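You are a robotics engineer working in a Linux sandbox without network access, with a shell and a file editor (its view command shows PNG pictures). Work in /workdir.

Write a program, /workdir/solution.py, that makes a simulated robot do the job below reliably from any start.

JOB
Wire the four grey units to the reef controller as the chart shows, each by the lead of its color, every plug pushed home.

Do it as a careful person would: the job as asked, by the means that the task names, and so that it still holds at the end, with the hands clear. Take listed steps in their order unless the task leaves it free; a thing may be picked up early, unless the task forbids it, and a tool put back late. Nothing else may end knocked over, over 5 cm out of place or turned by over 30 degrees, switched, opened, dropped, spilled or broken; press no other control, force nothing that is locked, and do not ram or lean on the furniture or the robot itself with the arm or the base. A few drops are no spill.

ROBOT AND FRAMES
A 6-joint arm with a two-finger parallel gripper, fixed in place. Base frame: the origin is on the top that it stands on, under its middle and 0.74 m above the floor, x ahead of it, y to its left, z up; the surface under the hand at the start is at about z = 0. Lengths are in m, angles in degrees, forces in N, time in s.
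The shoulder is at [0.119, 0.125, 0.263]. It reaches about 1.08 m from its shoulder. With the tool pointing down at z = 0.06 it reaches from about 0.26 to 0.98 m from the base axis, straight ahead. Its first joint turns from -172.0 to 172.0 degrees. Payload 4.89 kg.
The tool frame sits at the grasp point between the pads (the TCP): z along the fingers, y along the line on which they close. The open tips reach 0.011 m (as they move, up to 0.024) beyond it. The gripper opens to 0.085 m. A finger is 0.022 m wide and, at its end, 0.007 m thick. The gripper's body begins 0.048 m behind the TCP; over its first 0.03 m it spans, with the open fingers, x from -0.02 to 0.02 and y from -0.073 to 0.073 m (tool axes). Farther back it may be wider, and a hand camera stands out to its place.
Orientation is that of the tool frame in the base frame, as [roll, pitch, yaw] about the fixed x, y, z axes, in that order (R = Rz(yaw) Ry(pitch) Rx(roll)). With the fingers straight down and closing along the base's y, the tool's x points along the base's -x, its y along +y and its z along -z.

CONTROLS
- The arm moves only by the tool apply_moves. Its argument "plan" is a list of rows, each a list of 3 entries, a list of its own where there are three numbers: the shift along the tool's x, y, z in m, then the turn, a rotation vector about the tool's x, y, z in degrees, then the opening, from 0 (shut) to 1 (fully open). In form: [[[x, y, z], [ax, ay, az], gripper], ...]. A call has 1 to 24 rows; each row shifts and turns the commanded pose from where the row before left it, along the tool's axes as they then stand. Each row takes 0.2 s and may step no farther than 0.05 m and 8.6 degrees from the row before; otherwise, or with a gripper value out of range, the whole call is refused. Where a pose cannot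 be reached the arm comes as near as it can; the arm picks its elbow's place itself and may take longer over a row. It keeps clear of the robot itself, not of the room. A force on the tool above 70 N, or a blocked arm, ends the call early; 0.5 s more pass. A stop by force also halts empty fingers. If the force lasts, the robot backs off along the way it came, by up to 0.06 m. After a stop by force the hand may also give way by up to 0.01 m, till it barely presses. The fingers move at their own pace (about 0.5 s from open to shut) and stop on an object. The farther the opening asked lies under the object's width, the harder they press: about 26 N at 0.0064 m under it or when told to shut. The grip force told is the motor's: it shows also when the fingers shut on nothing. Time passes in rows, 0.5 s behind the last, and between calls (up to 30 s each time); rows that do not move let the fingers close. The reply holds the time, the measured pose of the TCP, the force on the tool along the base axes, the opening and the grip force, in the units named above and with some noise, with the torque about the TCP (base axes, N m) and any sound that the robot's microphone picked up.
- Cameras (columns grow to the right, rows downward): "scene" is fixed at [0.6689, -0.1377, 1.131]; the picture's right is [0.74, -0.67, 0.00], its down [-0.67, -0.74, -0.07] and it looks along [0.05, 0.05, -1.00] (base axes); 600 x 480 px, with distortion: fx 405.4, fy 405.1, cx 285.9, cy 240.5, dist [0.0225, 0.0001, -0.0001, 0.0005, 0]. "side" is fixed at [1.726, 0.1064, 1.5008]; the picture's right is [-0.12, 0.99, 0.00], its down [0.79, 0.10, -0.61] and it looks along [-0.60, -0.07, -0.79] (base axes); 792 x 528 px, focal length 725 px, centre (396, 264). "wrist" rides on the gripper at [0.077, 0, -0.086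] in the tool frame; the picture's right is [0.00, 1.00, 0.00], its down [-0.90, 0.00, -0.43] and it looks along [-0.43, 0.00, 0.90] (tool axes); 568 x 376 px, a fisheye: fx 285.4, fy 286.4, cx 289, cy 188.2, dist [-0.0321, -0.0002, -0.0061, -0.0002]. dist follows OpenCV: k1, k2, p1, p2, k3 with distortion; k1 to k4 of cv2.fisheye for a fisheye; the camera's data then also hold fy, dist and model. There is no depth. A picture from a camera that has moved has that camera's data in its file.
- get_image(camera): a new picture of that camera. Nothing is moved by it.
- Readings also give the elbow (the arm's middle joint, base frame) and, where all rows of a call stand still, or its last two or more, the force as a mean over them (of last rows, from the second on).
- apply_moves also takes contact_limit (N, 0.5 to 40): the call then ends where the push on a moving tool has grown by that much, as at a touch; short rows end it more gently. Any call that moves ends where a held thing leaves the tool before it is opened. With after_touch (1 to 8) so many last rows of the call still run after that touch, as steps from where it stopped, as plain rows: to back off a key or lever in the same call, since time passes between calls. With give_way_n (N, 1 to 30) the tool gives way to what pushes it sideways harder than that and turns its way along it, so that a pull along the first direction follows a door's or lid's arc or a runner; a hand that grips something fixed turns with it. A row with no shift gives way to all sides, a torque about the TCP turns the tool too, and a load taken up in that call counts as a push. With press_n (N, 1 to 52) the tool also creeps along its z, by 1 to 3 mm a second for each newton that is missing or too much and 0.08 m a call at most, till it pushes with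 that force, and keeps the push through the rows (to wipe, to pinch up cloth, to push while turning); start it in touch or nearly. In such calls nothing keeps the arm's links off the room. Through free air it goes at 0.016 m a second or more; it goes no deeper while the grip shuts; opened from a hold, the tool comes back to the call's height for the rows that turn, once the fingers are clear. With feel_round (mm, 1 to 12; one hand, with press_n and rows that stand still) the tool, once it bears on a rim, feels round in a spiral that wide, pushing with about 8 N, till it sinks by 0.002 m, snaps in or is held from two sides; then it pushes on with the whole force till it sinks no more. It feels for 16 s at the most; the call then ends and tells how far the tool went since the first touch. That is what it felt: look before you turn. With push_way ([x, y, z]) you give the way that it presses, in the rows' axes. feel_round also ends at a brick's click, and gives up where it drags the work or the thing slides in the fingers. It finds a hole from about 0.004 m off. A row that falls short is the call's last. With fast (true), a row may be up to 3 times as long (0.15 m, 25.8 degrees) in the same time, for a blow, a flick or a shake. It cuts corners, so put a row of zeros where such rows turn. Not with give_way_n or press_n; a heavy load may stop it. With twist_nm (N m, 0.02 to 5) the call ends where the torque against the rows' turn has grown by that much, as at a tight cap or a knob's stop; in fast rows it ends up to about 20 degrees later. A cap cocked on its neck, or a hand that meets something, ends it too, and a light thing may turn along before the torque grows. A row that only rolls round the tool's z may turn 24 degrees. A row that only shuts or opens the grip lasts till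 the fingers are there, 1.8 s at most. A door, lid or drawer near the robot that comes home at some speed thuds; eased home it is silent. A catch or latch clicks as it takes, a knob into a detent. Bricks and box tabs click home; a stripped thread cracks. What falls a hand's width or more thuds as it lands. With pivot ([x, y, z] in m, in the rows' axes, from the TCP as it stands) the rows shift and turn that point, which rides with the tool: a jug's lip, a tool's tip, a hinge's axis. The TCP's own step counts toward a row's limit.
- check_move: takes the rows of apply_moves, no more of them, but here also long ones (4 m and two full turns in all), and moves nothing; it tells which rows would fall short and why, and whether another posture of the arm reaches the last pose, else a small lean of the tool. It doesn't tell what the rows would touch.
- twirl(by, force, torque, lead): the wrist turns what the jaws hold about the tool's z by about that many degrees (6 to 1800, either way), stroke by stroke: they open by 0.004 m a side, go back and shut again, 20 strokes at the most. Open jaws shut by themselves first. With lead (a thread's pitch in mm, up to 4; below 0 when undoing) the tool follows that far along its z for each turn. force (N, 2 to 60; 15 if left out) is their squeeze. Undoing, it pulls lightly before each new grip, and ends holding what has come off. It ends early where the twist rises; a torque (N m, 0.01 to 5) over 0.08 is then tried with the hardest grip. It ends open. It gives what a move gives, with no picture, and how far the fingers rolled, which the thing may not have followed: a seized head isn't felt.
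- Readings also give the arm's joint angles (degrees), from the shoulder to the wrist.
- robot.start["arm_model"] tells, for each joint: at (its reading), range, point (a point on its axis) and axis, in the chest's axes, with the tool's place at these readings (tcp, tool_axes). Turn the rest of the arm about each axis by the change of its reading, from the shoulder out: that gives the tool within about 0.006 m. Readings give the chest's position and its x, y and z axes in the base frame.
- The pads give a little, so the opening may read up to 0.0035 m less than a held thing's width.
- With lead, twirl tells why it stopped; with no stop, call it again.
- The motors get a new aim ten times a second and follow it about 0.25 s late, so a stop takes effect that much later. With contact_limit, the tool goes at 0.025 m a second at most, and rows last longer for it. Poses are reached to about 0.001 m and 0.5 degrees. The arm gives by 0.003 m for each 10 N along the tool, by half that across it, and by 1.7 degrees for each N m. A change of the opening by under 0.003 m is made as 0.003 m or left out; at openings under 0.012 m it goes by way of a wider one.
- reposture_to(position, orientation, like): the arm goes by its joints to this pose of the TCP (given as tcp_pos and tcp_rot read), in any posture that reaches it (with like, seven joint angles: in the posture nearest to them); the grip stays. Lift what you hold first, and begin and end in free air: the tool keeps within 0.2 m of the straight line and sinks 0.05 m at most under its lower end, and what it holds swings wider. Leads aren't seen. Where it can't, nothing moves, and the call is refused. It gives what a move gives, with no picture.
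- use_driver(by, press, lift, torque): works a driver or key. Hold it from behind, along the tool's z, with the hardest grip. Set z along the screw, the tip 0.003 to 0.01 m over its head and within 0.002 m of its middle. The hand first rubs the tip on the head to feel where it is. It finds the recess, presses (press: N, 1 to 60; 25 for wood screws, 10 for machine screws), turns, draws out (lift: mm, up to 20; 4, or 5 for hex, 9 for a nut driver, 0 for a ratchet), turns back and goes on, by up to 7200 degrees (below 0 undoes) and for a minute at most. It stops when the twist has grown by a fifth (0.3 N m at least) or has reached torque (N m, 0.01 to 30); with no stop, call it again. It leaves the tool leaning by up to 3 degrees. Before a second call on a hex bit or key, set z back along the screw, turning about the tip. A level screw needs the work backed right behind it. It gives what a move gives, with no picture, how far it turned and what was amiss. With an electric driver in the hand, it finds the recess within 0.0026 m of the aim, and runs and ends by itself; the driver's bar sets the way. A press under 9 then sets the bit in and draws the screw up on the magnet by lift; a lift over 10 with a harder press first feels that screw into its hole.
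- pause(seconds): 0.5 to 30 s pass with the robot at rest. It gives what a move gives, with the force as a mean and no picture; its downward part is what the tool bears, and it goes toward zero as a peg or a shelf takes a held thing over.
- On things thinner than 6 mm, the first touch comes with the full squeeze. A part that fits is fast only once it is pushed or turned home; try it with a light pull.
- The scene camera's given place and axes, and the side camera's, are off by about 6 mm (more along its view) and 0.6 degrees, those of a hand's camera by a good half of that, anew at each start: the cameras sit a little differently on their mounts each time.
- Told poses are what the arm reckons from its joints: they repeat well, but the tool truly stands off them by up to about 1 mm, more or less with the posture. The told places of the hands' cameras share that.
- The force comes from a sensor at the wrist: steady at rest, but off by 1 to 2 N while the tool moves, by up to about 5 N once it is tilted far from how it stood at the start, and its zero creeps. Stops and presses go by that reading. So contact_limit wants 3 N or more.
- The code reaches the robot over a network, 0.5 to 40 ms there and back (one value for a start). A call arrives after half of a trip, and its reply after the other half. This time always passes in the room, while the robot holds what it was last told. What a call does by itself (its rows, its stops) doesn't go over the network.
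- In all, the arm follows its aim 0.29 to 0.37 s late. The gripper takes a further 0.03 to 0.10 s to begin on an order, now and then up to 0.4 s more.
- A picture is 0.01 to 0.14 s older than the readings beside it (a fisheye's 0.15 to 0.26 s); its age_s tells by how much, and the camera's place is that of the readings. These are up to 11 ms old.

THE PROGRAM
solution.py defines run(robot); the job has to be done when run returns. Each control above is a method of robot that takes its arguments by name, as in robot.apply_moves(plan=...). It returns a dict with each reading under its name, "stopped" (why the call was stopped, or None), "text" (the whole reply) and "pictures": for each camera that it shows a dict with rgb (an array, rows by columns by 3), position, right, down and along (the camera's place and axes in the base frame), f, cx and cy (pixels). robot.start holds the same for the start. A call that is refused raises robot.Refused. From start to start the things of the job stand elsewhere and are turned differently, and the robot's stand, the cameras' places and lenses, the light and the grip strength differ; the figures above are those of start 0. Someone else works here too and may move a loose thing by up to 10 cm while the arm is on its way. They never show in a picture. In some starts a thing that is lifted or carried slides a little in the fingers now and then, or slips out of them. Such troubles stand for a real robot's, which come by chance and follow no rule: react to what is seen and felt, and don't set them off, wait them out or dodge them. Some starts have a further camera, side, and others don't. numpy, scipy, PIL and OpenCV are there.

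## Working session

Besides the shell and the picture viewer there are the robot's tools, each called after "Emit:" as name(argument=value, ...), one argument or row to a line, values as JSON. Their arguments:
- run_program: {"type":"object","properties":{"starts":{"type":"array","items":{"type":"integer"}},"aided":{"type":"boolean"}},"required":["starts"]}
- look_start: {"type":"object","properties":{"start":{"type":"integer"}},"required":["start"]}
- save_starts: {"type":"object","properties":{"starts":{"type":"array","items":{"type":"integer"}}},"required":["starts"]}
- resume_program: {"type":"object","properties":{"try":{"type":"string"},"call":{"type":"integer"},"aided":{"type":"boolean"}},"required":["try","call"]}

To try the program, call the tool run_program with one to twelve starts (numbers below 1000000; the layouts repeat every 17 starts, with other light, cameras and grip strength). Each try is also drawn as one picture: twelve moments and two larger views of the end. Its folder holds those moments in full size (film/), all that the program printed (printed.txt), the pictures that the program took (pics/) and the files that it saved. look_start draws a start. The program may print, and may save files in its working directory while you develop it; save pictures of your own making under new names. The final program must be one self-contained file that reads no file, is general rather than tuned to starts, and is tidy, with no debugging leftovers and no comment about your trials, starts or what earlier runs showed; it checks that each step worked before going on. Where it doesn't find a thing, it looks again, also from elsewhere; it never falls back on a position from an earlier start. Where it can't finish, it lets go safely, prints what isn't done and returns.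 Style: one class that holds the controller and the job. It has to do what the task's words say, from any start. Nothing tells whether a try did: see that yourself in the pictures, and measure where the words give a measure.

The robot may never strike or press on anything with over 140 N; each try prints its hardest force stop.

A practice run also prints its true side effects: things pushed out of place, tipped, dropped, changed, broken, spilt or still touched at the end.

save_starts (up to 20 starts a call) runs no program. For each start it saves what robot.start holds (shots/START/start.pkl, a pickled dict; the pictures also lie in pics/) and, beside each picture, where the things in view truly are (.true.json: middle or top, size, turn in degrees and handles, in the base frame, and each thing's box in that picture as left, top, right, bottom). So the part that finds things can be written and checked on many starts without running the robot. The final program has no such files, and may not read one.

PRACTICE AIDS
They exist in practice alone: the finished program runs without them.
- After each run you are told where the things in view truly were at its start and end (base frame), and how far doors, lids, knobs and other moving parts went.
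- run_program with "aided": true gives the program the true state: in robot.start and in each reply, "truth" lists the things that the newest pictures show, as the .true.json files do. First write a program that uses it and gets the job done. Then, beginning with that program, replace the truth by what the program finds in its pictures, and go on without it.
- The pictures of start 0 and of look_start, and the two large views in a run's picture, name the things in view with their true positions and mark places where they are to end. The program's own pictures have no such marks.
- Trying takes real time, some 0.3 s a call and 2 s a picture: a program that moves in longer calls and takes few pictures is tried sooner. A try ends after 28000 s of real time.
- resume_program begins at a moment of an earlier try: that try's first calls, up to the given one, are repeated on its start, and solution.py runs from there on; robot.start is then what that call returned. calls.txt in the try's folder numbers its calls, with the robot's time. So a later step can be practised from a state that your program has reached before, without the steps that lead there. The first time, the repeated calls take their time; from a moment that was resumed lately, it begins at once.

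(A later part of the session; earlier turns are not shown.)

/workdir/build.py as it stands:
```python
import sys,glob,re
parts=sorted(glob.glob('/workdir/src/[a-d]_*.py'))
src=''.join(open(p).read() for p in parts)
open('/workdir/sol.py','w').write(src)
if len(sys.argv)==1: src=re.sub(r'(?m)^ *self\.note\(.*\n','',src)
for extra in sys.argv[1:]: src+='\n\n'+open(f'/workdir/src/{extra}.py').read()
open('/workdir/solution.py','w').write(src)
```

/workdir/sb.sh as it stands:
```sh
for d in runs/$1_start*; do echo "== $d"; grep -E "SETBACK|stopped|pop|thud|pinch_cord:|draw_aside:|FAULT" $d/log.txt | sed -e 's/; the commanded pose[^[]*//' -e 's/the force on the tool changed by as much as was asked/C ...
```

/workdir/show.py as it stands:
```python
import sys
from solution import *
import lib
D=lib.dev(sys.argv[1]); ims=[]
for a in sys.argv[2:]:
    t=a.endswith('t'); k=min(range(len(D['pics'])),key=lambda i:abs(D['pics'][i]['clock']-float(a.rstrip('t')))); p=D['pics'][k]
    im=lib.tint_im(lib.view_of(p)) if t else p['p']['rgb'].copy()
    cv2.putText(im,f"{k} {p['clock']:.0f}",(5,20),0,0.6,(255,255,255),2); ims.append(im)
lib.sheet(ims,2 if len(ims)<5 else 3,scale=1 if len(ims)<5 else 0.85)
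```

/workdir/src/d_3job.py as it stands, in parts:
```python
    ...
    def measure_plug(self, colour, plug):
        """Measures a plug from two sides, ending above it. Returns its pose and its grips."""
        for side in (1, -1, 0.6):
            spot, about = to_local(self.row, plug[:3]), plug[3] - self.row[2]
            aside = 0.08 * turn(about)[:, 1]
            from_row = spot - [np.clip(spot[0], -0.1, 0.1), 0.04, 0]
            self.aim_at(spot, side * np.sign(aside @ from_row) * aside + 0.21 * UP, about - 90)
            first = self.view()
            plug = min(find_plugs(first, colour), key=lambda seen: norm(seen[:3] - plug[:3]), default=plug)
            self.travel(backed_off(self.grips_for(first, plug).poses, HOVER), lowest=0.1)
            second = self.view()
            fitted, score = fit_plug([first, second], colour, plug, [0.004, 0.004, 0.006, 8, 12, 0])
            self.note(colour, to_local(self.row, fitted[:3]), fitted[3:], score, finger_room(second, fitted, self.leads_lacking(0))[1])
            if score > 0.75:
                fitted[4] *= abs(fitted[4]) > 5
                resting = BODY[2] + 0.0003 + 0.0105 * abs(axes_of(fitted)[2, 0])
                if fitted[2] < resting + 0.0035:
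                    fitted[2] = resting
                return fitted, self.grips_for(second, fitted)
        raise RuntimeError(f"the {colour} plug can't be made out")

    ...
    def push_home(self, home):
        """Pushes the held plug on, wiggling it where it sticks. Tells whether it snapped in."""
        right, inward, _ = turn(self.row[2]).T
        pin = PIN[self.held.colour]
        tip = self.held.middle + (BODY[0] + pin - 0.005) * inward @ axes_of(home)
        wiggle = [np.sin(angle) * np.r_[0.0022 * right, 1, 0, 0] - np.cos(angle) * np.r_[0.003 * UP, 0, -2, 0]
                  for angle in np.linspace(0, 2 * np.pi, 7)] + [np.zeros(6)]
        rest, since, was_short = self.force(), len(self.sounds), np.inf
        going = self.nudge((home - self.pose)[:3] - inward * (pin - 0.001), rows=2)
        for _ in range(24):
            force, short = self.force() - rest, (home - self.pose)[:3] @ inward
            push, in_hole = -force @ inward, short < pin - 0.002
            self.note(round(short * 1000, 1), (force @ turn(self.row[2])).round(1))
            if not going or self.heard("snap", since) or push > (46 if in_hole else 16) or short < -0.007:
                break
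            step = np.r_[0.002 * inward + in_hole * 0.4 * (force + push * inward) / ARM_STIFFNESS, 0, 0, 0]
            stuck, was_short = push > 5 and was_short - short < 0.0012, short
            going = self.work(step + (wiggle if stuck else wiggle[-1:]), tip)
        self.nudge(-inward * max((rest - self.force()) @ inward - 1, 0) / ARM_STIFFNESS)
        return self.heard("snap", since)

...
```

```bash
cd /workdir && python - <<'E'
import json,glob
for n in range(17):
    seen={}
    for f in glob.glob(f'shots/{n}/pics/*.true.json'):
        T=json.load(open(f)); T=T if isinstance(T,list) else T.get('things',T)
        for t in T:
            if t['name'].endswith('plug'): seen[(t['name'],tuple(round(x,3) for x in t['centre']))]=t.get('tilt')
    print(n,[(k[0].split()[0],k[1][2],v) for k,v in seen.items() if abs(v-90)>1.5])
E
sed -n '/^def fit_plug/,/^def /p' solution.py; sed -n '/^def grip_poses/,/^class /p' solution.py;  sed -n '/^def lowered/,/^def /p' solution.py
```

```text
0 []
1 []
2 []
3 [('blue', 0.007, 88)]
4 []
5 []
6 []
7 []
8 []
9 []
10 [('red', 0.007, 88)]
11 []
12 []
13 []
14 [('blue', 0.007, 88)]
15 []
16 [('red', 0.007, 88)]
def fit_plug(views, colour, guess, spread):
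    """The pose of a plug whose outline fits the views, and how well it does, up to 1.

    The spread tells how far it may be off, along and about the guess's own axes.
    """
    windows = []
    for view in views:
        scale = view.focal[0] / norm(guess[:3] - view.origin)
        span = np.arange(-int(0.04 * scale), int(0.04 * scale) + 1, max(1, round(scale / 1100)))
        pixels = np.round(project(view, guess[:3])) + grid(span, span)
        pixels = pixels[in_picture(view, pixels) & (outline_distance(view, guess, pixels) < 0.009 * scale)]
        at = tuple(pixels.astype(int).T[::-1])
        known = view.known[at] & (view.range[at] > norm(guess[:3] - view.origin) - 0.03)
        known &= sum(tint[at] for name, tint in view.tints.items() if name != colour) < 0.3
        if known.sum() < 30:
            return guess, 0.0
        windows.append((view, scale, pixels[known], view.tints[colour][at][known]))

    def placed(change):
        change = change[:6] * spread
        return guess + np.r_[axes_of(guess) @ change[:3], change[3:]]

    def misfit(change, soft):
        errors = [change]
        for view, scale, pixels, tint in windows:
            outside = outline_distance(view, placed(change), pixels) - 0.3 * change[6]
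            errors.append(2 * (0.5 - 0.5 * np.tanh(outside / max(1.0, soft * scale)) - tint))
        return np.concatenate(errors)

    change = np.zeros(7)
    for soft in (0.0025, 0.0):
        change = least_squares(misfit, change, args=(soft,), method="lm", ftol=1e-3, max_nfev=80).x
    scores = []
    for view, scale, pixels, tint in windows:
        outside = outline_distance(view, placed(change), pixels) - 0.3 * change[6]
        inner, rim = outside < -0.5, (outside > 1) & (outside < 2 + 0.002 * scale)
        scores.append(tint[inner].sum() / (inner.sum() + 5) - tint[rim].sum() / (rim.sum() + 1))
    return placed(change), min(scores)


def find_plugs(view, colour):
def grip_poses(plug, floor):
    """Poses that grip a plug, best first, and how awkward each is."""
    styles = grid((0, -6, 6, -12, 12), (8, 14, 20, 26, 32, 38, 3, -8, -18, -28), (0, -6, 6, -12, 12))
    poses, heights = lowered(plug, styles, floor)
    shallow = heights - plug[2] + BODY[2]
    cost = norm((styles - [0, 8, 0]) / [10, 15, 12]) + (shallow / 0.007) ** 2 + 3 * (styles[:, 1] < 0)
    order = [index for index in np.argsort(cost) if shallow[index] < 0.0105]
    return poses[order], cost[order]


def backed_off(poses, distance):
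    """The poses drawn back along the fingers."""
    poses = np.array(poses)
    poses[..., :3] -= distance * axes_of(poses)[..., 2]
    return poses


def chart_grips(place):
    """Poses that hold the chart by the middle of its top edge, the most upright first."""
    edge = to_base(place, on_board(0.0, CHART_HEIGHT - 0.012))
    return np.array([np.r_[edge, place[2] + about, pitch, roll] for pitch in (0, 8, -8, 16, -16, 24, -24)
                     for about, roll in ((0, -CHART_LEAN), (180, CHART_LEAN))])


# --------------------------------------------------------------- the leads

def finger_boxes(pose, width):
    axes = axes_of(pose)
    return [(pose[:3] + axes @ [0, side * (width / 2 + out), z], axes, np.array(half))
            for side in (-1, 1) for out, z, half in ((0.0045, 0.003, (0.012, 0.005, 0.023)),
                                                     (0.007, -0.035, (0.014, 0.014, 0.024)),
                                                     (0.03, -0.05, (0.02, 0.03, 0.028)))]


def add_tints(view, row, fingers, others):
    """Adds to a view how much of each lead's colour each pixel shows, and what lies before it.

    The fingers and the other boxes hide what is behind them.
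    """
    pixels = np.dstack(np.meshgrid(*map(np.arange, view.rgb.shape[1::-1])))
    view.rays = rays_of(view, pixels)
    to_table = view.origin[2] / np.maximum(-view.rays[..., 2], 0.05)
    to_row = ray_range(view.origin, view.rays, row_boxes(row))
    view.range = np.minimum(to_table, to_row)
    spots = to_local(row, view.origin + view.rays * view.range[..., None])[..., :2]
    view.known = in_picture(view, pixels, 2) & np.isinf(ray_range(view.origin, view.rays, fingers))
    view.bench = (view.known & ((spots > TABLE[0]) & (spots < TABLE[1])).all(-1)
                  & (ray_range(view.origin, view.rays, others, 0.005) > view.range))
    smooth = cv2.GaussianBlur(view.rgb.astype(np.float32), (0, 0), 0.6)
    table = view.bench & np.isinf(to_row)
    white = np.median(smooth[table if table.sum() > 2000 else view.known], 0)
    hue, saturation, value = cv2.split(cv2.cvtColor(smooth / (white + 1), cv2.COLOR_RGB2HSV))
    saturation *= np.clip(value / 0.3, 0, 1)
    view.tints = {colour: np.clip((saturation / full - 0.25) / 0.55, 0, 1) * (np.abs(wrap(hue - middle)) < spread)
                  for colour, (middle, spread, full) in TINTS.items()}
    return view


def lead_points(view, colours):
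    """The points of the bench at which the view shows these colours."""
    marked = view.bench & (sum(view.tints[colour] for colour in colours) > 0.6)
    return view.origin + view.rays[marked] * (view.range[marked][:, None] - 0.003)


@cache
def plug_parts():
    """Points round a plug's body, its strain relief with the first bit of cord, and its pin."""
    corner = grid(*[(0, 1)] * 3)[1:]
    body = grid(*[(-1, 1)] * 3)[:, None] * (BODY + 0.0037 * (corner / norm(corner)[:, None] - 1))
    angles = np.arange(8) * np.pi / 4

    def cone(*ends):
        return np.vstack([np.c_[np.full(8, x), r * np.cos(angles), r * np.sin(angles)] for x, r in ends])

    return (body.reshape(-1, 3), cone((-0.01, 0.0052), (-0.028, 0.0019)),
            cone((BODY[0], 0.0025), (BODY[0] + 0.01, 0.0025)))


def outline_distance(view, plug, pixels):
    """How many pixels outside the coloured outline of a plug at that pose each pixel lies."""
    axes, distances = axes_of(plug), []
    for part in plug_parts():
        corners = project(view, plug[:3] + part @ axes.T)
        hull = corners[cv2.convexHull(corners.astype(np.float32), returnPoints=False)[:, 0]]
        normals = (np.roll(hull, -1, 0) - hull)[:, ::-1] * [1, -1]
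        normals /= norm(normals)[:, None] + 1e-9
        distances.append((pixels @ normals.T - (hull * normals).sum(1)).max(1))
    body, tail, pin = distances
    pin_in_front = (view.origin - plug[:3]) @ axes[:, 0] > BODY[0]
    return np.maximum(np.minimum(body, tail), -pin if pin_in_front else -np.inf)


def fit_plug(views, colour, guess, spread):
    """The pose of a plug whose outline fits the views, and how well it does, up to 1.

    The spread tells how far it may be off, along and about the guess's own axes.
    """
    windows = []
    for view in views:
        scale = view.focal[0] / norm(guess[:3] - view.origin)
        span = np.arange(-int(0.04 * scale), int(0.04 * scale) + 1, max(1, round(scale / 1100)))
        pixels = np.round(project(view, guess[:3])) + grid(span, span)
        pixels = pixels[in_picture(view, pixels) & (outline_distance(view, guess, pixels) < 0.009 * scale)]
        at = tuple(pixels.astype(int).T[::-1])
        known = view.known[at] & (view.range[at] > norm(guess[:3] - view.origin) - 0.03)
        known &= sum(tint[at] for name, tint in view.tints.items() if name != colour) < 0.3
        if known.sum() < 30:
            return guess, 0.0
        windows.append((view, scale, pixels[known], view.tints[colour][at][known]))

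    def placed(change):
        change = change[:6] * spread
        return guess + np.r_[axes_of(guess) @ change[:3], change[3:]]

    def misfit(change, soft):
        errors = [change]
        for view, scale, pixels, tint in windows:
            outside = outline_distance(view, placed(change), pixels) - 0.3 * change[6]
            errors.append(2 * (0.5 - 0.5 * np.tanh(outside / max(1.0, soft * scale)) - tint))
        return np.concatenate(errors)

    change = np.zeros(7)
    for soft in (0.0025, 0.0):
        change = least_squares(misfit, change, args=(soft,), method="lm", ftol=1e-3, max_nfev=80).x
    scores = []
    for view, scale, pixels, tint in windows:
        outside = outline_distance(view, placed(change), pixels) - 0.3 * change[6]
        inner, rim = outside < -0.5, (outside > 1) & (outside < 2 + 0.002 * scale)
        scores.append(tint[inner].sum() / (inner.sum() + 5) - tint[rim].sum() / (rim.sum() + 1))
    return placed(change), min(scores)


def find_plugs(view, colour):
    """The poses of the plugs of a colour that lie on the bench in a view, likeliest first."""
    tint = (view.tints[colour] * view.bench).astype(np.float32)
    levels = np.clip(np.round(2 * np.log2(0.004 * view.focal[0] / view.range)), 1, 7)
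    cores = np.zeros(tint.shape, bool)
    for level in np.unique(levels[tint > 0.5]):
        cores |= (levels == level) & (cv2.GaussianBlur(tint, (0, 0), 2 ** (level / 2)) > 0.68)
    labels, count = ndimage.label(cores & (view.range < 0.8))
    found = []
    for label in 1 + np.argsort(-np.bincount(labels.ravel())[1:count + 1])[:5]:
        rays, ranges = view.rays[labels == label], view.range[labels == label]
        height = np.median(view.origin[2] + rays[:, 2] * ranges) + BODY[2]
        points = view.origin + rays * ((height - view.origin[2]) / rays[:, 2:])
        if len(points) < 6:
            continue
        along = np.linalg.svd(points - points.mean(0), full_matrices=False)[2][0]
        heading = np.degrees(np.arctan2(along[1], along[0]))
        found.append(max((fit_plug([view], colour, np.r_[points.mean(0), heading + about, 0, 0],
                                   [0.004, 0.004, 0.001, 15, 1, 0]) for about in (0, 180)),
                         key=lambda fit: fit[1]))
    return [plug for plug, score in sorted(found, key=lambda fit: -fit[1]) if score > 0.65]


def finger_room(view, plug, wired):
    """The pose by a plug where the fingers get lowest, and the height of what lies under them.

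    The cords of the wired colours hang above the table, so the fingers would catch them close by the plug.
    """
    span = np.arange(-0.03, 0.0305, 0.001)
    points = grid(span, span, [0.0])
    pixels = project(view, plug[:3] + points @ turn(plug[3]).T - 0.002 * UP)
    beside = outline_distance(view, plug, pixels) > 1.5

    def showing(colours):
        return beside & (sum(ndimage.map_coordinates(view.tints[colour], pixels.T[::-1], order=1)
                             for colour in colours) > 0.5)

    thick = ndimage.binary_opening(showing(TINTS).reshape(len(span), -1),
                                   cv2.getStructuringElement(cv2.MORPH_ELLIPSE, (9, 9))).ravel()
    caught = showing(wired) & (np.abs(points[:, 1]) < PLUG_OPENING / 2 + 0.002)
    heights = np.where(thick | caught, 2 * BODY[2], CORD * showing(TINTS))
    shifts = grid((-0.001, 0.002), (0.0, -0.0025, 0.0025), [0.0])
    floors = [np.sort(heights[(np.abs(points - shift) < [FINGER + 0.001, PLUG_OPENING / 2 + 0.008, 1]).all(1)
                              & (np.abs(points[:, 1]) > 0.0075)])[-8] for shift in shifts]
    return shifted(plug, axes_of(plug) @ shifts[np.argmin(floors)]), min(floors)


def cord_spots(view, colour):
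    """Poses, both ways round, along a lead's cord where it lies straight, level and alone."""
    own, every = lead_points(view, [colour]), lead_points(view, TINTS)
    spots = []
    for point in own[np.unique(own // 0.01, axis=0, return_index=True)[1]]:
        near = every[norm(every - point) < 0.02]
        if len(near) > 10:
            _, spread, ways = np.linalg.svd((near - near.mean(0)) / len(near) ** 0.5, full_matrices=False)
            if spread[0] > 0.009 and spread[1] < 0.0022 and abs(ways[0, 2]) < 0.3:
                heading = np.degrees(np.arctan2(ways[0, 1], ways[0, 0]))
                spots += [np.r_[near.mean(0), heading + about, 0, 0] for about in (0, 180)]
    return spots


def covered(view, colour):
    """How many pixels of a lead's cord other leads hide in a view."""
    own = (view.tints[colour] * view.bench).astype(np.float32)
    bridged = own
    for angle in np.arange(12) * np.pi / 12:
        x, y = round(7 * np.cos(angle)), round(7 * np.sin(angle))
        stroke = cv2.line(np.zeros((15, 15), np.uint8), (7 - x, 7 - y), (7 + x, 7 + y), 1)
        bridged = np.maximum(bridged, cv2.morphologyEx(own, cv2.MORPH_CLOSE, stroke))
    return (bridged * (sum(view.tints.values()) - view.tints[colour])).sum()


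def line_colours(view, chart):
    """How much of each colour, in the order of TINTS, the view shows on each line of the chart."""
    bars = on_board(np.arange(-0.06, 0.09, 0.003), chart_lines()[:, None] - 0.006)
    pixels = np.moveaxis(project(view, to_base(chart, bars)), -1, 0)[::-1]
    return np.array([ndimage.map_coordinates(ndimage.maximum_filter(tint, 5), pixels, order=1).mean(1)
                     for tint in view.tints.values()]).T


def assigned(scores):
    """The best column for each row, no two alike, and the lead over the next best choice."""
    rows = range(len(scores))
    ranked = sorted(((scores[rows, order].sum(), order) for order in permutations(rows)), reverse=True)
    return ranked[0][1], ranked[0][0] - ranked[1][0]


class ReefWiring:
def lowered(thing, styles, floor):
    """Poses with the fingertips round a thing, down to its underside but above the floor.

    A style is a heading, pitch and roll against the thing. Also gives the height of the tips.
    """
    poses = np.c_[np.tile(thing[:3], (len(styles), 1)), styles + thing[3:]]
    axes = axes_of(poses)
    corner = FINGER * np.abs(axes[:, 2, 0]) + (PLUG_OPENING / 2 + 0.007) * np.abs(axes[:, 2, 1])
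    poses[:, 2] = heights = np.maximum(thing[2] - BODY[2], floor + corner)
    return backed_off(poses, TIP), heights


def grip_poses(plug, floor):
```

```bash
cd /workdir && cp solution.py /tmp/dev_v2.py && python - <<'E'
p='src/d_3job.py'; s=open(p).read()
def rep(a,b):
    global s
    assert s.count(a)==1,a; s=s.replace(a,b)
rep("fitted[4] *= abs(fitted[4]) > 5\n","if -5 < fitted[4] < 8:   # too slight a tilt to tell from lying flat\n                    fitted[4] = 0.0\n")
rep("push, in_hole = -force @ inward, short < pin - 0.002","push, in_hole = -force @ inward, -0.004 < short < pin - 0.002")
open(p,'w').write(s)
E
python build.py dev full && python -c "import solution" && grep -n "PIN =" solution.py
```

```text
45:PIN = {"red": 0.014, "blue": 0.014, "green": 0.0095, "yellow": 0.0095}
```

Emit:
run_program(
  starts=[520461,866208,279166,724737,59482,176448,127838,415908,524291,969246,16307,425901],
)

```text
start 520461: the program ran to its end; ended at 501 s after 309 calls; force stops 0; side effects: none; picture: runs/028_start520461/film.png
truly, at the start (base frame, m): red control lead middle [0.922, -0.164, 0.003]; red plug middle [0.84, -0.283, 0.007], turned 116.0 degrees; red plug middle [0.778, -0.158, 0.007], turned 116.0 degrees; blue control lead middle [0.315, 0.346, 0.003]; blue plug middle [0.254, 0.251, 0.007], turned 134.0 degrees; blue plug middle [0.217, 0.29, 0.007], turned 134.0 degrees; green control lead middle [0.837, -0.242, 0.003]; green plug middle [0.752, -0.315, 0.007], turned 114.0 degrees; green plug middle [0.73, -0.266, 0.007], turned 114.0 degrees; yellow control lead middle [0.342, 0.326, 0.003]; yellow plug middle [0.26, 0.205, 0.007], turned 114.0 degrees; yellow plug middle [0.205, 0.333, 0.007], turned 113.0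 degrees; wiring chart middle [0.394, -0.268, 0.133], turned 114.0 degrees
truly, at the end (base frame, m): red control lead middle [0.733, 0.092, 0.017]; red plug middle [0.722, -0.067, 0.042], turned 135.0 degrees; red plug middle [0.583, 0.072, 0.042], turned 135.0 degrees; blue control lead middle [0.662, 0.128, 0.02]; blue plug middle [0.666, -0.01, 0.042], turned 135.0 degrees; blue plug middle [0.523, 0.131, 0.042], turned 135.0 degrees; green control lead middle [0.608, 0.183, 0.022]; green plug middle [0.614, 0.044, 0.042], turned 136.0 degrees; green plug middle [0.472, 0.186, 0.042], turned 135.0 degrees; yellow control lead middle [0.565, 0.258, 0.016]; yellow plug middle [0.554, 0.103, 0.042], turned 135.0 degrees; yellow plug middle [0.416, 0.243, 0.041], turned 135.0 degrees

start 866208: the program ran to its end; ended at 495 s after 311 calls; force stops 0; side effects: none; picture: runs/028_start866208/film.png
truly, at the start (base frame, m): red control lead middle [0.538, -0.77, 0.003]; red plug middle [0.413, -0.843, 0.007], turned 91.0 degrees; red plug middle [0.41, -0.703, 0.007], turned 91.0 degrees; blue control lead middle [0.449, 0.009, 0.003]; blue plug middle [0.336, 0.02, 0.007], turned 71.0 degrees; blue plug middle [0.354, 0.071, 0.007], turned 71.0 degrees; green control lead middle [0.313, -0.712, 0.003]; green plug middle [0.205, -0.684, 0.007], turned 61.0 degrees; green plug middle [0.232, -0.637, 0.007], turned 61.0 degrees; yellow control lead middle [0.572, 0.021, 0.003]; yellow plug middle [0.443, -0.041, 0.007], turned 87.0 degrees; yellow plug middle [0.452, 0.098, 0.007], turned 87.0 degrees; wiring chart middle [0.178, -0.375, 0.133], turned 97.0 degrees
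truly, at the end (base frame, m): red control lead middle [0.582, -0.451, 0.017]; red plug middle [0.463, -0.558, 0.042], turned 90.0 degrees; red plug middle [0.462, -0.361, 0.042], turned 90.0 degrees; blue control lead middle [0.558, -0.378, 0.02]; blue plug middle [0.462, -0.478, 0.042], turned 90.0 degrees; blue plug middle [0.462, -0.277, 0.042], turned 90.0 degrees; green control lead middle [0.56, -0.302, 0.029]; green plug middle [0.465, -0.403, 0.041], turned 91.0 degrees; green plug middle [0.465, -0.202, 0.043], turned 90.0 degrees; yellow control lead middle [0.582, -0.211, 0.021]; yellow plug middle [0.465, -0.122, 0.041], turned -90.0 degrees; yellow plug middle [0.464, -0.319, 0.042], turned 90.0 degrees; wiring chart middle [0.178, -0.375, 0.133], turned 97.0 degrees

start 279166: the program ran to its end; ended at 533 s after 311 calls; force stops 0; side effects: none; picture: runs/028_start279166/film.png
truly, at the start (base frame, m): red control lead middle [0.42, -0.34, 0.003]; red plug middle [0.276, -0.322, 0.007], turned 54.0 degrees; red plug middle [0.358, -0.209, 0.007], turned 54.0 degrees; blue control lead middle [0.845, 0.262, 0.003]; blue plug middle [0.752, 0.327, 0.007], turned 43.0 degrees; blue plug middle [0.794, 0.362, 0.007], turned 44.0 degrees; green control lead middle [0.288, -0.293, 0.003]; green plug middle [0.198, -0.22, 0.007], turned 16.0 degrees; green plug middle [0.25, -0.205, 0.007], turned 16.0 degrees; yellow control lead middle [0.877, 0.208, 0.003]; yellow plug middle [0.742, 0.274, 0.007], turned 32.0 degrees; yellow plug middle [0.869, 0.344, 0.007], turned 41.0 degrees; wiring chart middle [0.456, 0.258, 0.133], turned 34.0 degrees
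truly, at the end (base frame, m): red control lead middle [0.613, -0.212, 0.025]; red plug middle [0.602, -0.052, 0.042], turned 45.0 degrees; red plug middle [0.463, -0.192, 0.042], turned -135.0 degrees; blue control lead middle [0.657, -0.132, 0.02]; blue plug middle [0.519, -0.134, 0.042], turned 45.0 degrees; blue plug middle [0.661, 0.007, 0.042], turned 45.0 degrees; green control lead middle [0.704, -0.073, 0.031]; green plug middle [0.717, 0.058, 0.042], turned -83.0 degrees; green plug middle [0.574, -0.083, 0.042], turned 46.0 degrees; yellow control lead middle [0.782, -0.042, 0.015]; yellow plug middle [0.634, -0.025, 0.042], turned 45.0 degrees; yellow plug middle [0.773, 0.115, 0.041], turned 45.0 degrees

start 724737: the program ran to its end; ended at 507 s after 311 calls; force stops 0; side effects: none; picture: runs/028_start724737/film.png
truly, at the start (base frame, m): red control lead middle [0.459, -0.745, 0.004]; red plug middle [0.32, -0.788, 0.007], turned 79.0 degrees; red plug middle [0.349, -0.651, 0.007], turned 77.0 degrees; blue control lead middle [0.497, -0.001, 0.004]; blue plug middle [0.387, 0.025, 0.007], turned 62.0 degrees; blue plug middle [0.412, 0.074, 0.007], turned 62.0 degrees; green control lead middle [0.392, -0.691, 0.003]; green plug middle [0.292, -0.741, 0.007], turned 103.0 degrees; green plug middle [0.281, -0.688, 0.007], turned 103.0 degrees; yellow control lead middle [0.429, 0.026, 0.003]; yellow plug middle [0.294, -0.02, 0.007], turned 80.0 degrees; yellow plug middle [0.318, 0.118, 0.007], turned 80.0 degrees
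truly, at the end (base frame, m): red control lead middle [0.582, -0.454, 0.017]; red plug middle [0.462, -0.558, 0.042], turned 90.0 degrees; red plug middle [0.463, -0.361, 0.042], turned 90.0 degrees; blue control lead middle [0.558, -0.378, 0.02]; blue plug middle [0.462, -0.478, 0.042], turned 90.0 degrees; blue plug middle [0.462, -0.277, 0.042], turned 90.0 degrees; green control lead middle [0.559, -0.303, 0.023]; green plug middle [0.464, -0.403, 0.042], turned 90.0 degrees; green plug middle [0.465, -0.202, 0.042], turned 90.0 degrees; yellow control lead middle [0.583, -0.222, 0.019]; yellow plug middle [0.466, -0.122, 0.041], turned -90.0 degrees; yellow plug middle [0.465, -0.319, 0.042], turned -90.0 degrees

start 59482: the program ran to its end; ended at 594 s after 353 calls; force stops 0; side effects: none; picture: runs/028_start59482/film.png
truly, at the start (base frame, m): red control lead middle [0.389, -0.393, 0.003]; red plug middle [0.25, -0.35, 0.007], turned 45.0 degrees; red plug middle [0.352, -0.253, 0.007], turned 44.0 degrees; blue control lead middle [0.755, 0.323, 0.003]; blue plug middle [0.648, 0.359, 0.007], turned 58.0 degrees; blue plug middle [0.677, 0.405, 0.007], turned 58.0 degrees; green control lead middle [0.259, -0.368, 0.003]; green plug middle [0.22, -0.265, 0.007], turned 7.0 degrees; green plug middle [0.273, -0.258, 0.007], turned 7.0 degrees; yellow control lead middle [0.89, 0.148, 0.003]; yellow plug middle [0.753, 0.189, 0.007], turned 44.0 degrees; yellow plug middle [0.854, 0.286, 0.007], turned 44.0 degrees; wiring chart middle [0.368, 0.138, 0.133], turned 55.0 degrees
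truly, at the end (base frame, m): red control lead middle [0.575, -0.249, 0.021]; red plug middle [0.567, -0.088, 0.042], turned 45.0 degrees; red plug middle [0.428, -0.227, 0.042], turned -135.0 degrees; blue control lead middle [0.623, -0.167, 0.02]; blue plug middle [0.484, -0.17, 0.042], turned 45.0 degrees; blue plug middle [0.627, -0.029, 0.042], turned 45.0 degrees; green control lead middle [0.677, -0.115, 0.029]; green plug middle [0.539, -0.119, 0.042], turned 45.0 degrees; green plug middle [0.681, 0.023, 0.042], turned 45.0 degrees; yellow control lead middle [0.755, -0.068, 0.02]; yellow plug middle [0.737, 0.08, 0.042], turned -135.0 degrees; yellow plug middle [0.598, -0.059, 0.042], turned 45.0 degrees

start 176448: the program ran to its end; ended at 613 s after 365 calls; force stops 1, the hardest at 70 N; side effects: none; picture: runs/028_start176448/film.png
truly, at the start (base frame, m): red control lead middle [0.423, -0.249, 0.003]; red plug middle [0.278, -0.254, 0.007], turned 63.0 degrees; red plug middle [0.342, -0.129, 0.007], turned 63.0 degrees; blue control lead middle [0.836, 0.348, 0.003]; blue plug middle [0.722, 0.347, 0.007], turned 77.0 degrees; blue plug middle [0.735, 0.4, 0.007], turned 77.0 degrees; green control lead middle [0.316, -0.116, 0.003]; green plug middle [0.268, -0.066, 0.007], turned 75.0 degrees; green plug middle [0.282, -0.014, 0.007], turned 75.0 degrees; yellow control lead middle [0.93, 0.269, 0.003]; yellow plug middle [0.789, 0.29, 0.007], turned 52.0 degrees; yellow plug middle [0.875, 0.401, 0.007], turned 52.0 degrees; wiring chart middle [0.375, 0.256, 0.133], turned 40.0 degrees
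truly, at the end (base frame, m): red control lead middle [0.655, -0.169, 0.017]; red plug middle [0.499, -0.156, 0.042], turned 45.0 degrees; red plug middle [0.637, -0.017, 0.042], turned 45.0 degrees; blue control lead middle [0.693, -0.096, 0.019]; blue plug middle [0.555, -0.099, 0.042], turned 45.0 degrees; blue plug middle [0.697, 0.043, 0.042], turned 45.0 degrees; green control lead middle [0.732, -0.05, 0.027]; green plug middle [0.61, -0.048, 0.041], turned 46.0 degrees; green plug middle [0.752, 0.093, 0.043], turned 45.0 degrees; yellow control lead middle [0.817, -0.007, 0.016]; yellow plug middle [0.669, 0.011, 0.042], turned 45.0 degrees; yellow plug middle [0.808, 0.151, 0.042], turned 45.0 degrees

start 127838: the program ran to its end; ended at 521 s after 315 calls; force stops 0; side effects: none; picture: runs/028_start127838/film.png
truly, at the start (base frame, m): red control lead middle [0.402, -0.287, 0.003]; red plug middle [0.269, -0.229, 0.007], turned 38.0 degrees; red plug middle [0.38, -0.144, 0.007], turned 38.0 degrees; blue control lead middle [0.864, 0.408, 0.005]; blue plug middle [0.76, 0.403, 0.007], turned 75.0 degrees; blue plug middle [0.751, 0.432, 0.007], turned 89.0 degrees; green control lead middle [0.256, -0.142, 0.003]; green plug middle [0.177, -0.064, 0.007], turned 31.0 degrees; green plug middle [0.223, -0.036, 0.007], turned 31.0 degrees; yellow control lead middle [0.798, 0.382, 0.003]; yellow plug middle [0.667, 0.441, 0.007], turned 35.0 degrees; yellow plug middle [0.781, 0.523, 0.007], turned 40.0 degrees; wiring chart middle [0.395, 0.309, 0.133], turned 65.0 degrees
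truly, at the end (base frame, m): red control lead middle [0.585, -0.099, 0.018]; red plug middle [0.427, -0.085, 0.042], turned 45.0 degrees; red plug middle [0.567, 0.054, 0.042], turned 45.0 degrees; blue control lead middle [0.622, -0.026, 0.019]; blue plug middle [0.484, -0.028, 0.042], turned 45.0 degrees; blue plug middle [0.626, 0.113, 0.042], turned 45.0 degrees; green control lead middle [0.675, 0.034, 0.027]; green plug middle [0.681, 0.165, 0.042], turned 123.0 degrees; green plug middle [0.539, 0.023, 0.042], turned 45.0 degrees; yellow control lead middle [0.747, 0.065, 0.016]; yellow plug middle [0.598, 0.082, 0.042], turned 45.0 degrees; yellow plug middle [0.737, 0.222, 0.042], turned 45.0 degrees

start 415908: the program ran to its end; ended at 593 s after 345 calls; force stops 0; side effects: none; picture: runs/028_start415908/film.png
truly, at the start (base frame, m): red control lead middle [0.328, -0.302, 0.003]; red plug middle [0.183, -0.281, 0.007], turned 52.0 degrees; red plug middle [0.27, -0.171, 0.007], turned 53.0 degrees; blue control lead middle [0.883, 0.214, 0.005]; blue plug middle [0.764, 0.225, 0.007], turned 76.0 degrees; blue plug middle [0.792, 0.268, 0.007], turned 80.0 degrees; green control lead middle [0.287, -0.199, 0.004]; green plug middle [0.191, -0.148, 0.007], turned 49.0 degrees; green plug middle [0.222, -0.109, 0.007], turned 47.0 degrees; yellow control lead middle [0.804, 0.247, 0.003]; yellow plug middle [0.662, 0.261, 0.007], turned 55.0 degrees; yellow plug middle [0.742, 0.375, 0.007], turned 55.0 degrees; wiring chart middle [0.338, 0.28, 0.133], turned 62.0 degrees
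truly, at the end (base frame, m): red control lead middle [0.541, -0.212, 0.021]; red plug middle [0.532, -0.052, 0.042], turned 45.0 degrees; red plug middle [0.392, -0.191, 0.042], turned -135.0 degrees; blue control lead middle [0.587, -0.131, 0.02]; blue plug middle [0.448, -0.134, 0.042], turned 45.0 degrees; blue plug middle [0.59, 0.008, 0.042], turned 45.0 degrees; green control lead middle [0.64, -0.079, 0.024]; green plug middle [0.503, -0.083, 0.042], turned 117.0 degrees; green plug middle [0.646, 0.059, 0.042], turned 45.0 degrees; yellow control lead middle [0.713, -0.04, 0.017]; yellow plug middle [0.563, -0.024, 0.042], turned 45.0 degrees; yellow plug middle [0.702, 0.116, 0.042], turned 45.0 degrees

start 524291: the program ran to its end; ended at 589 s after 352 calls; force stops 0; side effects: none; picture: runs/028_start524291/film.png
truly, at the start (base frame, m): red control lead middle [0.296, -0.32, 0.004]; red plug middle [0.153, -0.273, 0.007], turned 44.0 degrees; red plug middle [0.262, -0.187, 0.007], turned 48.0 degrees; blue control lead middle [0.736, 0.233, 0.005]; blue plug middle [0.646, 0.309, 0.007], turned 20.0 degrees; blue plug middle [0.697, 0.327, 0.007], turned 20.0 degrees; green control lead middle [0.31, -0.316, 0.004]; green plug middle [0.211, -0.271, 0.007], turned 52.0 degrees; green plug middle [0.242, -0.226, 0.007], turned 47.0 degrees; yellow control lead middle [0.839, 0.224, 0.003]; yellow plug middle [0.697, 0.243, 0.007], turned 53.0 degrees; yellow plug middle [0.781, 0.355, 0.007], turned 53.0 degrees; wiring chart middle [0.394, 0.19, 0.133], turned 58.0 degrees
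truly, at the end (base frame, m): red control lead middle [0.586, -0.239, 0.017]; red plug middle [0.428, -0.227, 0.042], turned 45.0 degrees; red plug middle [0.567, -0.088, 0.042], turned 45.0 degrees; blue control lead middle [0.628, -0.156, 0.021]; blue plug middle [0.484, -0.17, 0.042], turned 45.0 degrees; blue plug middle [0.626, -0.028, 0.042], turned 44.0 degrees; green control lead middle [0.679, -0.113, 0.028]; green plug middle [0.539, -0.119, 0.042], turned -46.0 degrees; green plug middle [0.681, 0.023, 0.043], turned 45.0 degrees; yellow control lead middle [0.756, -0.067, 0.021]; yellow plug middle [0.737, 0.08, 0.042], turned -135.0 degrees; yellow plug middle [0.598, -0.059, 0.042], turned 45.0 degrees

start 969246: the program ran to its end; ended at 541 s after 338 calls; force stops 0; side effects: none; picture: runs/028_start969246/film.png
truly, at the start (base frame, m): red control lead middle [0.89, 0.508, 0.003]; red plug middle [0.967, 0.386, 0.007], turned -176.0 degrees; red plug middle [0.828, 0.377, 0.007], turned -176.0 degrees; blue control lead middle [0.131, 0.278, 0.003]; blue plug middle [0.218, 0.206, 0.007], turned -143.0 degrees; blue plug middle [0.175, 0.174, 0.007], turned -143.0 degrees; green control lead middle [0.844, 0.267, 0.003]; green plug middle [0.924, 0.191, 0.007], turned -148.0 degrees; green plug middle [0.879, 0.162, 0.007], turned -148.0 degrees; yellow control lead middle [0.146, 0.541, 0.003]; yellow plug middle [0.225, 0.421, 0.007], turned -176.0 degrees; yellow plug middle [0.085, 0.412, 0.007], turned -176.0 degrees
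truly, at the end (base frame, m): red control lead middle [0.65, 0.582, 0.017]; red plug middle [0.758, 0.463, 0.042], turned 180.0 degrees; red plug middle [0.561, 0.463, 0.042], turned 180.0 degrees; blue control lead middle [0.577, 0.541, 0.022]; blue plug middle [0.478, 0.463, 0.042], turned 179.0 degrees; blue plug middle [0.678, 0.463, 0.042], turned -179.0 degrees; green control lead middle [0.502, 0.559, 0.021]; green plug middle [0.603, 0.465, 0.041], turned -178.0 degrees; green plug middle [0.402, 0.464, 0.042], turned 180.0 degrees; yellow control lead middle [0.417, 0.582, 0.016]; yellow plug middle [0.519, 0.464, 0.042], turned -180.0 degrees; yellow plug middle [0.322, 0.464, 0.042], turned 180.0 degrees
Trying again: the fingers lean toward the housing, so the plug needs a new grip

start 16307: the program ran to its end; ended at 503 s after 311 calls; force stops 0; side effects: none; picture: runs/028_start16307/film.png
truly, at the start (base frame, m): red control lead middle [0.424, -0.738, 0.003]; red plug middle [0.286, -0.783, 0.007], turned 79.0 degrees; red plug middle [0.312, -0.645, 0.007], turned 79.0 degrees; blue control lead middle [0.327, 0.018, 0.003]; blue plug middle [0.241, -0.056, 0.007], turned 117.0 degrees; blue plug middle [0.217, -0.008, 0.007], turned 117.0 degrees; green control lead middle [0.299, -0.663, 0.003]; green plug middle [0.211, -0.646, 0.007], turned 92.0 degrees; green plug middle [0.21, -0.592, 0.007], turned 92.0 degrees; yellow control lead middle [0.558, 0.091, 0.003]; yellow plug middle [0.472, -0.023, 0.007], turned 114.0 degrees; yellow plug middle [0.416, 0.105, 0.007], turned 114.0 degrees
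truly, at the end (base frame, m): red control lead middle [0.583, -0.453, 0.017]; red plug middle [0.463, -0.558, 0.042], turned 90.0 degrees; red plug middle [0.462, -0.361, 0.042], turned 90.0 degrees; blue control lead middle [0.558, -0.377, 0.021]; blue plug middle [0.463, -0.478, 0.042], turned 90.0 degrees; blue plug middle [0.462, -0.277, 0.042], turned 90.0 degrees; green control lead middle [0.553, -0.316, 0.025]; green plug middle [0.464, -0.403, 0.042], turned 90.0 degrees; green plug middle [0.464, -0.202, 0.042], turned 90.0 degrees; yellow control lead middle [0.583, -0.224, 0.016]; yellow plug middle [0.465, -0.319, 0.042], turned 90.0 degrees; yellow plug middle [0.466, -0.122, 0.042], turned 90.0 degrees; wiring chart middle [0.206, -0.334, 0.133], turned 78.0 degrees

start 425901: the program ran to its end; ended at 573 s after 348 calls; force stops 0; side effects: none; picture: runs/028_start425901/film.png
truly, at the start (base frame, m): red control lead middle [0.419, -0.316, 0.003]; red plug middle [0.283, -0.267, 0.007], turned 41.0 degrees; red plug middle [0.388, -0.174, 0.007], turned 41.0 degrees; blue control lead middle [0.875, 0.282, 0.003]; blue plug middle [0.783, 0.347, 0.007], turned 41.0 degrees; blue plug middle [0.823, 0.383, 0.007], turned 41.0 degrees; green control lead middle [0.348, -0.186, 0.003]; green plug middle [0.28, -0.098, 0.007], turned 24.0 degrees; green plug middle [0.33, -0.076, 0.007], turned 24.0 degrees; yellow control lead middle [0.984, 0.238, 0.003]; yellow plug middle [0.842, 0.247, 0.007], turned 57.0 degrees; yellow plug middle [0.918, 0.365, 0.007], turned 57.0 degrees; wiring chart middle [0.407, 0.236, 0.133], turned 38.0 degrees
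truly, at the end (base frame, m): red control lead middle [0.647, -0.177, 0.023]; red plug middle [0.637, -0.016, 0.042], turned 45.0 degrees; red plug middle [0.498, -0.156, 0.042], turned -135.0 degrees; blue control lead middle [0.693, -0.096, 0.019]; blue plug middle [0.554, -0.099, 0.042], turned 45.0 degrees; blue plug middle [0.697, 0.043, 0.042], turned 45.0 degrees; green control lead middle [0.745, -0.037, 0.028]; green plug middle [0.752, 0.094, 0.042], turned -92.0 degrees; green plug middle [0.609, -0.048, 0.042], turned 45.0 degrees; yellow control lead middle [0.813, -0.009, 0.016]; yellow plug middle [0.669, 0.012, 0.042], turned 45.0 degrees; yellow plug middle [0.809, 0.15, 0.042], turned 45.0 degrees
```

```bash
cd /workdir && bash sb.sh 028 260; grep -n -B22 -A22 "apply: stopped" runs/028_start176448/log.txt | cut -c1-260 | head -90
```

```text
== runs/028_start127838
 83.0 apply: stopped in row 11: CONTACT[] [ 0.76 0.4319 0.0314 179.4134 7.7 0.0991] [-0.8, 0.4, 2.0]
== runs/028_start16307
== runs/028_start176448
 521.6 apply: stopped in row 13: CONTACT[] [ 0.7523 -0.0105 0.0371 124.6 0. -0.2 ] [0.0, 0.2, 1.2]
 524.4 apply: stopped in row 5: the force on the tool passed its limit at 70 N (the readings are from after the stop)[] [ 0.7591 -0.0068 0.0378 124.5998 -0.1 0.1 ] [-0.6, 0.2, 0.2]
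 524.4 draw_aside: 0.0093 0.06 [-0.6 0.2 0.2]
== runs/028_start279166
== runs/028_start415908
 454.7 apply: stopped in row 11: CONTACT[] [ 0.218 -0.1661 0.0322 137.0301 17.5 0.0954] [0.7, -0.4, 2.0]
== runs/028_start425901
== runs/028_start520461
== runs/028_start524291
 457.2 apply: stopped in row 11: CONTACT[] [ 0.2089 -0.2775 0.0317 148.545 7.9002 -0.3962] [1.1, 0.2, 0.7]
== runs/028_start59482
== runs/028_start724737
== runs/028_start866208
== runs/028_start969246
 421.4 wire_all: SETBACK the fingers lean toward the housing, so the plug needs a new grip
 427.3 apply: stopped in row 4: CONTACT[] [ 0.5624 0.5328 0.0325 -89.9577 -8.1001 -0.297 ] [-0.8, -0.3, 2.7]
139- 449.8 sightings: green [-0.3168  0.2127  0.0066] 30 0.0 1.2935
140- 449.8 sightings: green [-0.27    0.2395  0.0066] 28 0.0 1.7037
141- 453.1 picture: pic 38 wire_one_plug/measure_plug
142- 455.6 picture: pic 39 wire_one_plug/measure_plug
143- 455.6 measure_plug: green [-0.317   0.2131  0.0072] [164.5298   1.2262   0.    ] 0.9551 0.0
144- 463.9 pick: green [ 0. 20.  0.] [ 0.7347 -0.0899  0.2972] [ 2.0792 -0.     23.4417] 0.0128 [0.6 0.  0.9]
145- 463.9 wire_one_plug: landing 0.138 1.0
146- 488.5 picture: pic 40 wire_one_plug/plug_in/in_hand
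147- 488.5 plug_in: inhand None
148- 491.3 push_home: 8.8 [-2.3 -1.9 -2.1]
149- 492.6 push_home: 7.4 [-0.6 -3.3 -0.3]
150- 493.9 push_home: 6.7 [-0.8 -6.4 -1. ]
151- 496.6 push_home: 4.4 [-0.3 -5.8 -2.9]
152- 497.9 push_home: 4.3 [-0.8 -9.5 -2.7]
153- 500.6 apply: None ['heard: snap'] [  0.6172  -0.0554   0.063  135.2     19.6      0.    ] [3.6, -6.5, 1.3]
154- 500.6 push_home: 1.3 [-2.5 -6.8  0.8]
155- 507.7 picture: pic 41 wire_one_plug/choose_plug
156- 507.7 sightings: green [ 0.0633 -0.0888  0.0069] -11 0.4 1.3532
157- 510.5 picture: pic 42 wire_one_plug/measure_plug
158- 513.0 picture: pic 43 wire_one_plug/measure_plug
159- 513.0 measure_plug: green [ 0.064  -0.0893  0.0094] [124.8221  -3.6654   0.    ] 0.9485 0.013
160- 513.0 picture: pic 44 wire_one_plug/draw_aside
161: 521.6 apply: stopped in row 13: the force on the tool changed by as much as was asked; the commanded pose now lies on the row's line, as far along as the tool got [] [  0.7523  -0.0105   0.0371 124.6      0.      -0.2   ] [0.0, 0.2, 1.2]
162: 524.4 apply: stopped in row 5: the force on the tool passed its limit at 70 N (the readings are from after the stop); the commanded pose is now the measured one [] [  0.7591  -0.0068   0.0378 124.5998  -0.1      0.1   ] [-0.6, 0.2, 0.2]
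163- 524.4 draw_aside: 0.0093 0.06 [-0.6  0.2  0.2]
164- 531.4 picture: pic 45 wire_one_plug/choose_plug
165- 531.4 sightings: green [ 0.0819 -0.1013  0.007 ] -24 0.5 1.4145
166- 534.3 picture: pic 46 wire_one_plug/measure_plug
167- 536.8 picture: pic 47 wire_one_plug/measure_plug
168- 536.8 measure_plug: green [ 0.082  -0.1016  0.0095] [111.6781  -0.3861   0.    ] 0.9517 0.0
169- 545.1 pick: green [0. 8. 0.] [ 0.5162 -0.5488 -0.0954] [ 2.2855 -0.     20.4073] 0.0128 [ 0.1 -0.3  0.2]
170- 555.1 picture: pic 48 wire_one_plug/plug_in/in_hand
171- 555.1 plug_in: inhand None
172- 557.9 push_home: 8.7 [-1.  -2.7  2.2]
173- 559.2 push_home: 7.7 [-1.1 -4.5  2.1]
174- 560.5 push_home: 6.0 [-0.1 -7.5  0.6]
175- 561.8 push_home: 5.4 [-0.  -9.2 -0.2]
176- 564.5 push_home: 3.9 [-0.8 -9.8  0.3]
177- 565.8 apply: None ['heard: snap'] [  0.7557   0.09     0.0626 134.9      7.1      0.    ] [6.6, -8.2, -0.4]
178- 565.8 push_home: 1.3 [ -1.  -10.3  -0.2]
179- 573.7 picture: pic 49 wire_all/inspect
180- 573.7 inspect: 1 blue 0.8944 0.9354
181- 573.7 inspect: 0 red 1.1275 0.9517
182- 576.4 picture: pic 50 wire_all/inspect
183- 576.4 inspect: 5 blue 0.2154 0.943
184- 576.4 inspect: 4 yellow 1.3081 0.9347
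```

```bash
cd /workdir && python show.py 028_start176448 510.5 513 534.3 536.8 2>&1 | tail -3; grep -n "52[0-9]\.. s" runs/028_start176448/calls.txt; grep -n "51[0-9]\.. s" runs/028_start176448/calls.txt; grep -n "50[0-9]\.. s" runs/028_start176448/calls.txt; grep -n "PLUG_OPENING =\|^FINGER\|^TIP\|^BODY\|^CORD\|^HOVER" solution.py
```

```text
305:305 521.6 s apply_moves
306:306 522.9 s apply_moves
307:307 524.4 s apply_moves
308:308 525.9 s apply_moves
309:309 527.4 s apply_moves
310:310 529.1 s apply_moves
311:311 529.3 s check_move
295:295 510.5 s apply_moves
296:296 510.5 s get_image
297:297 511.1 s check_move
298:298 513.0 s apply_moves
299:299 513.0 s get_image
300:300 513.5 s get_image
301:301 513.9 s check_move
302:302 515.6 s apply_moves
303:303 517.1 s apply_moves
304:304 518.6 s apply_moves
287:287 500.6 s apply_moves
288:288 501.9 s apply_moves
289:289 503.4 s apply_moves
290:290 505.1 s apply_moves
291:291 505.2 s check_move
292:292 507.7 s apply_moves
293:293 507.7 s get_image
294:294 508.4 s check_move
23:PLUG_OPENING = 0.023
24:TIP = 0.0242                              # the fingertips beyond the TCP, round a plug
25:HOVER = 0.07                              # from the last look to the grip
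27:FINGER = 0.011                            # half the width of a finger
41:BODY = np.array([0.0145, 0.0065, 0.0065]) # half sizes of a plug's body
42:CORD = 0.0033                             # its thickness
```

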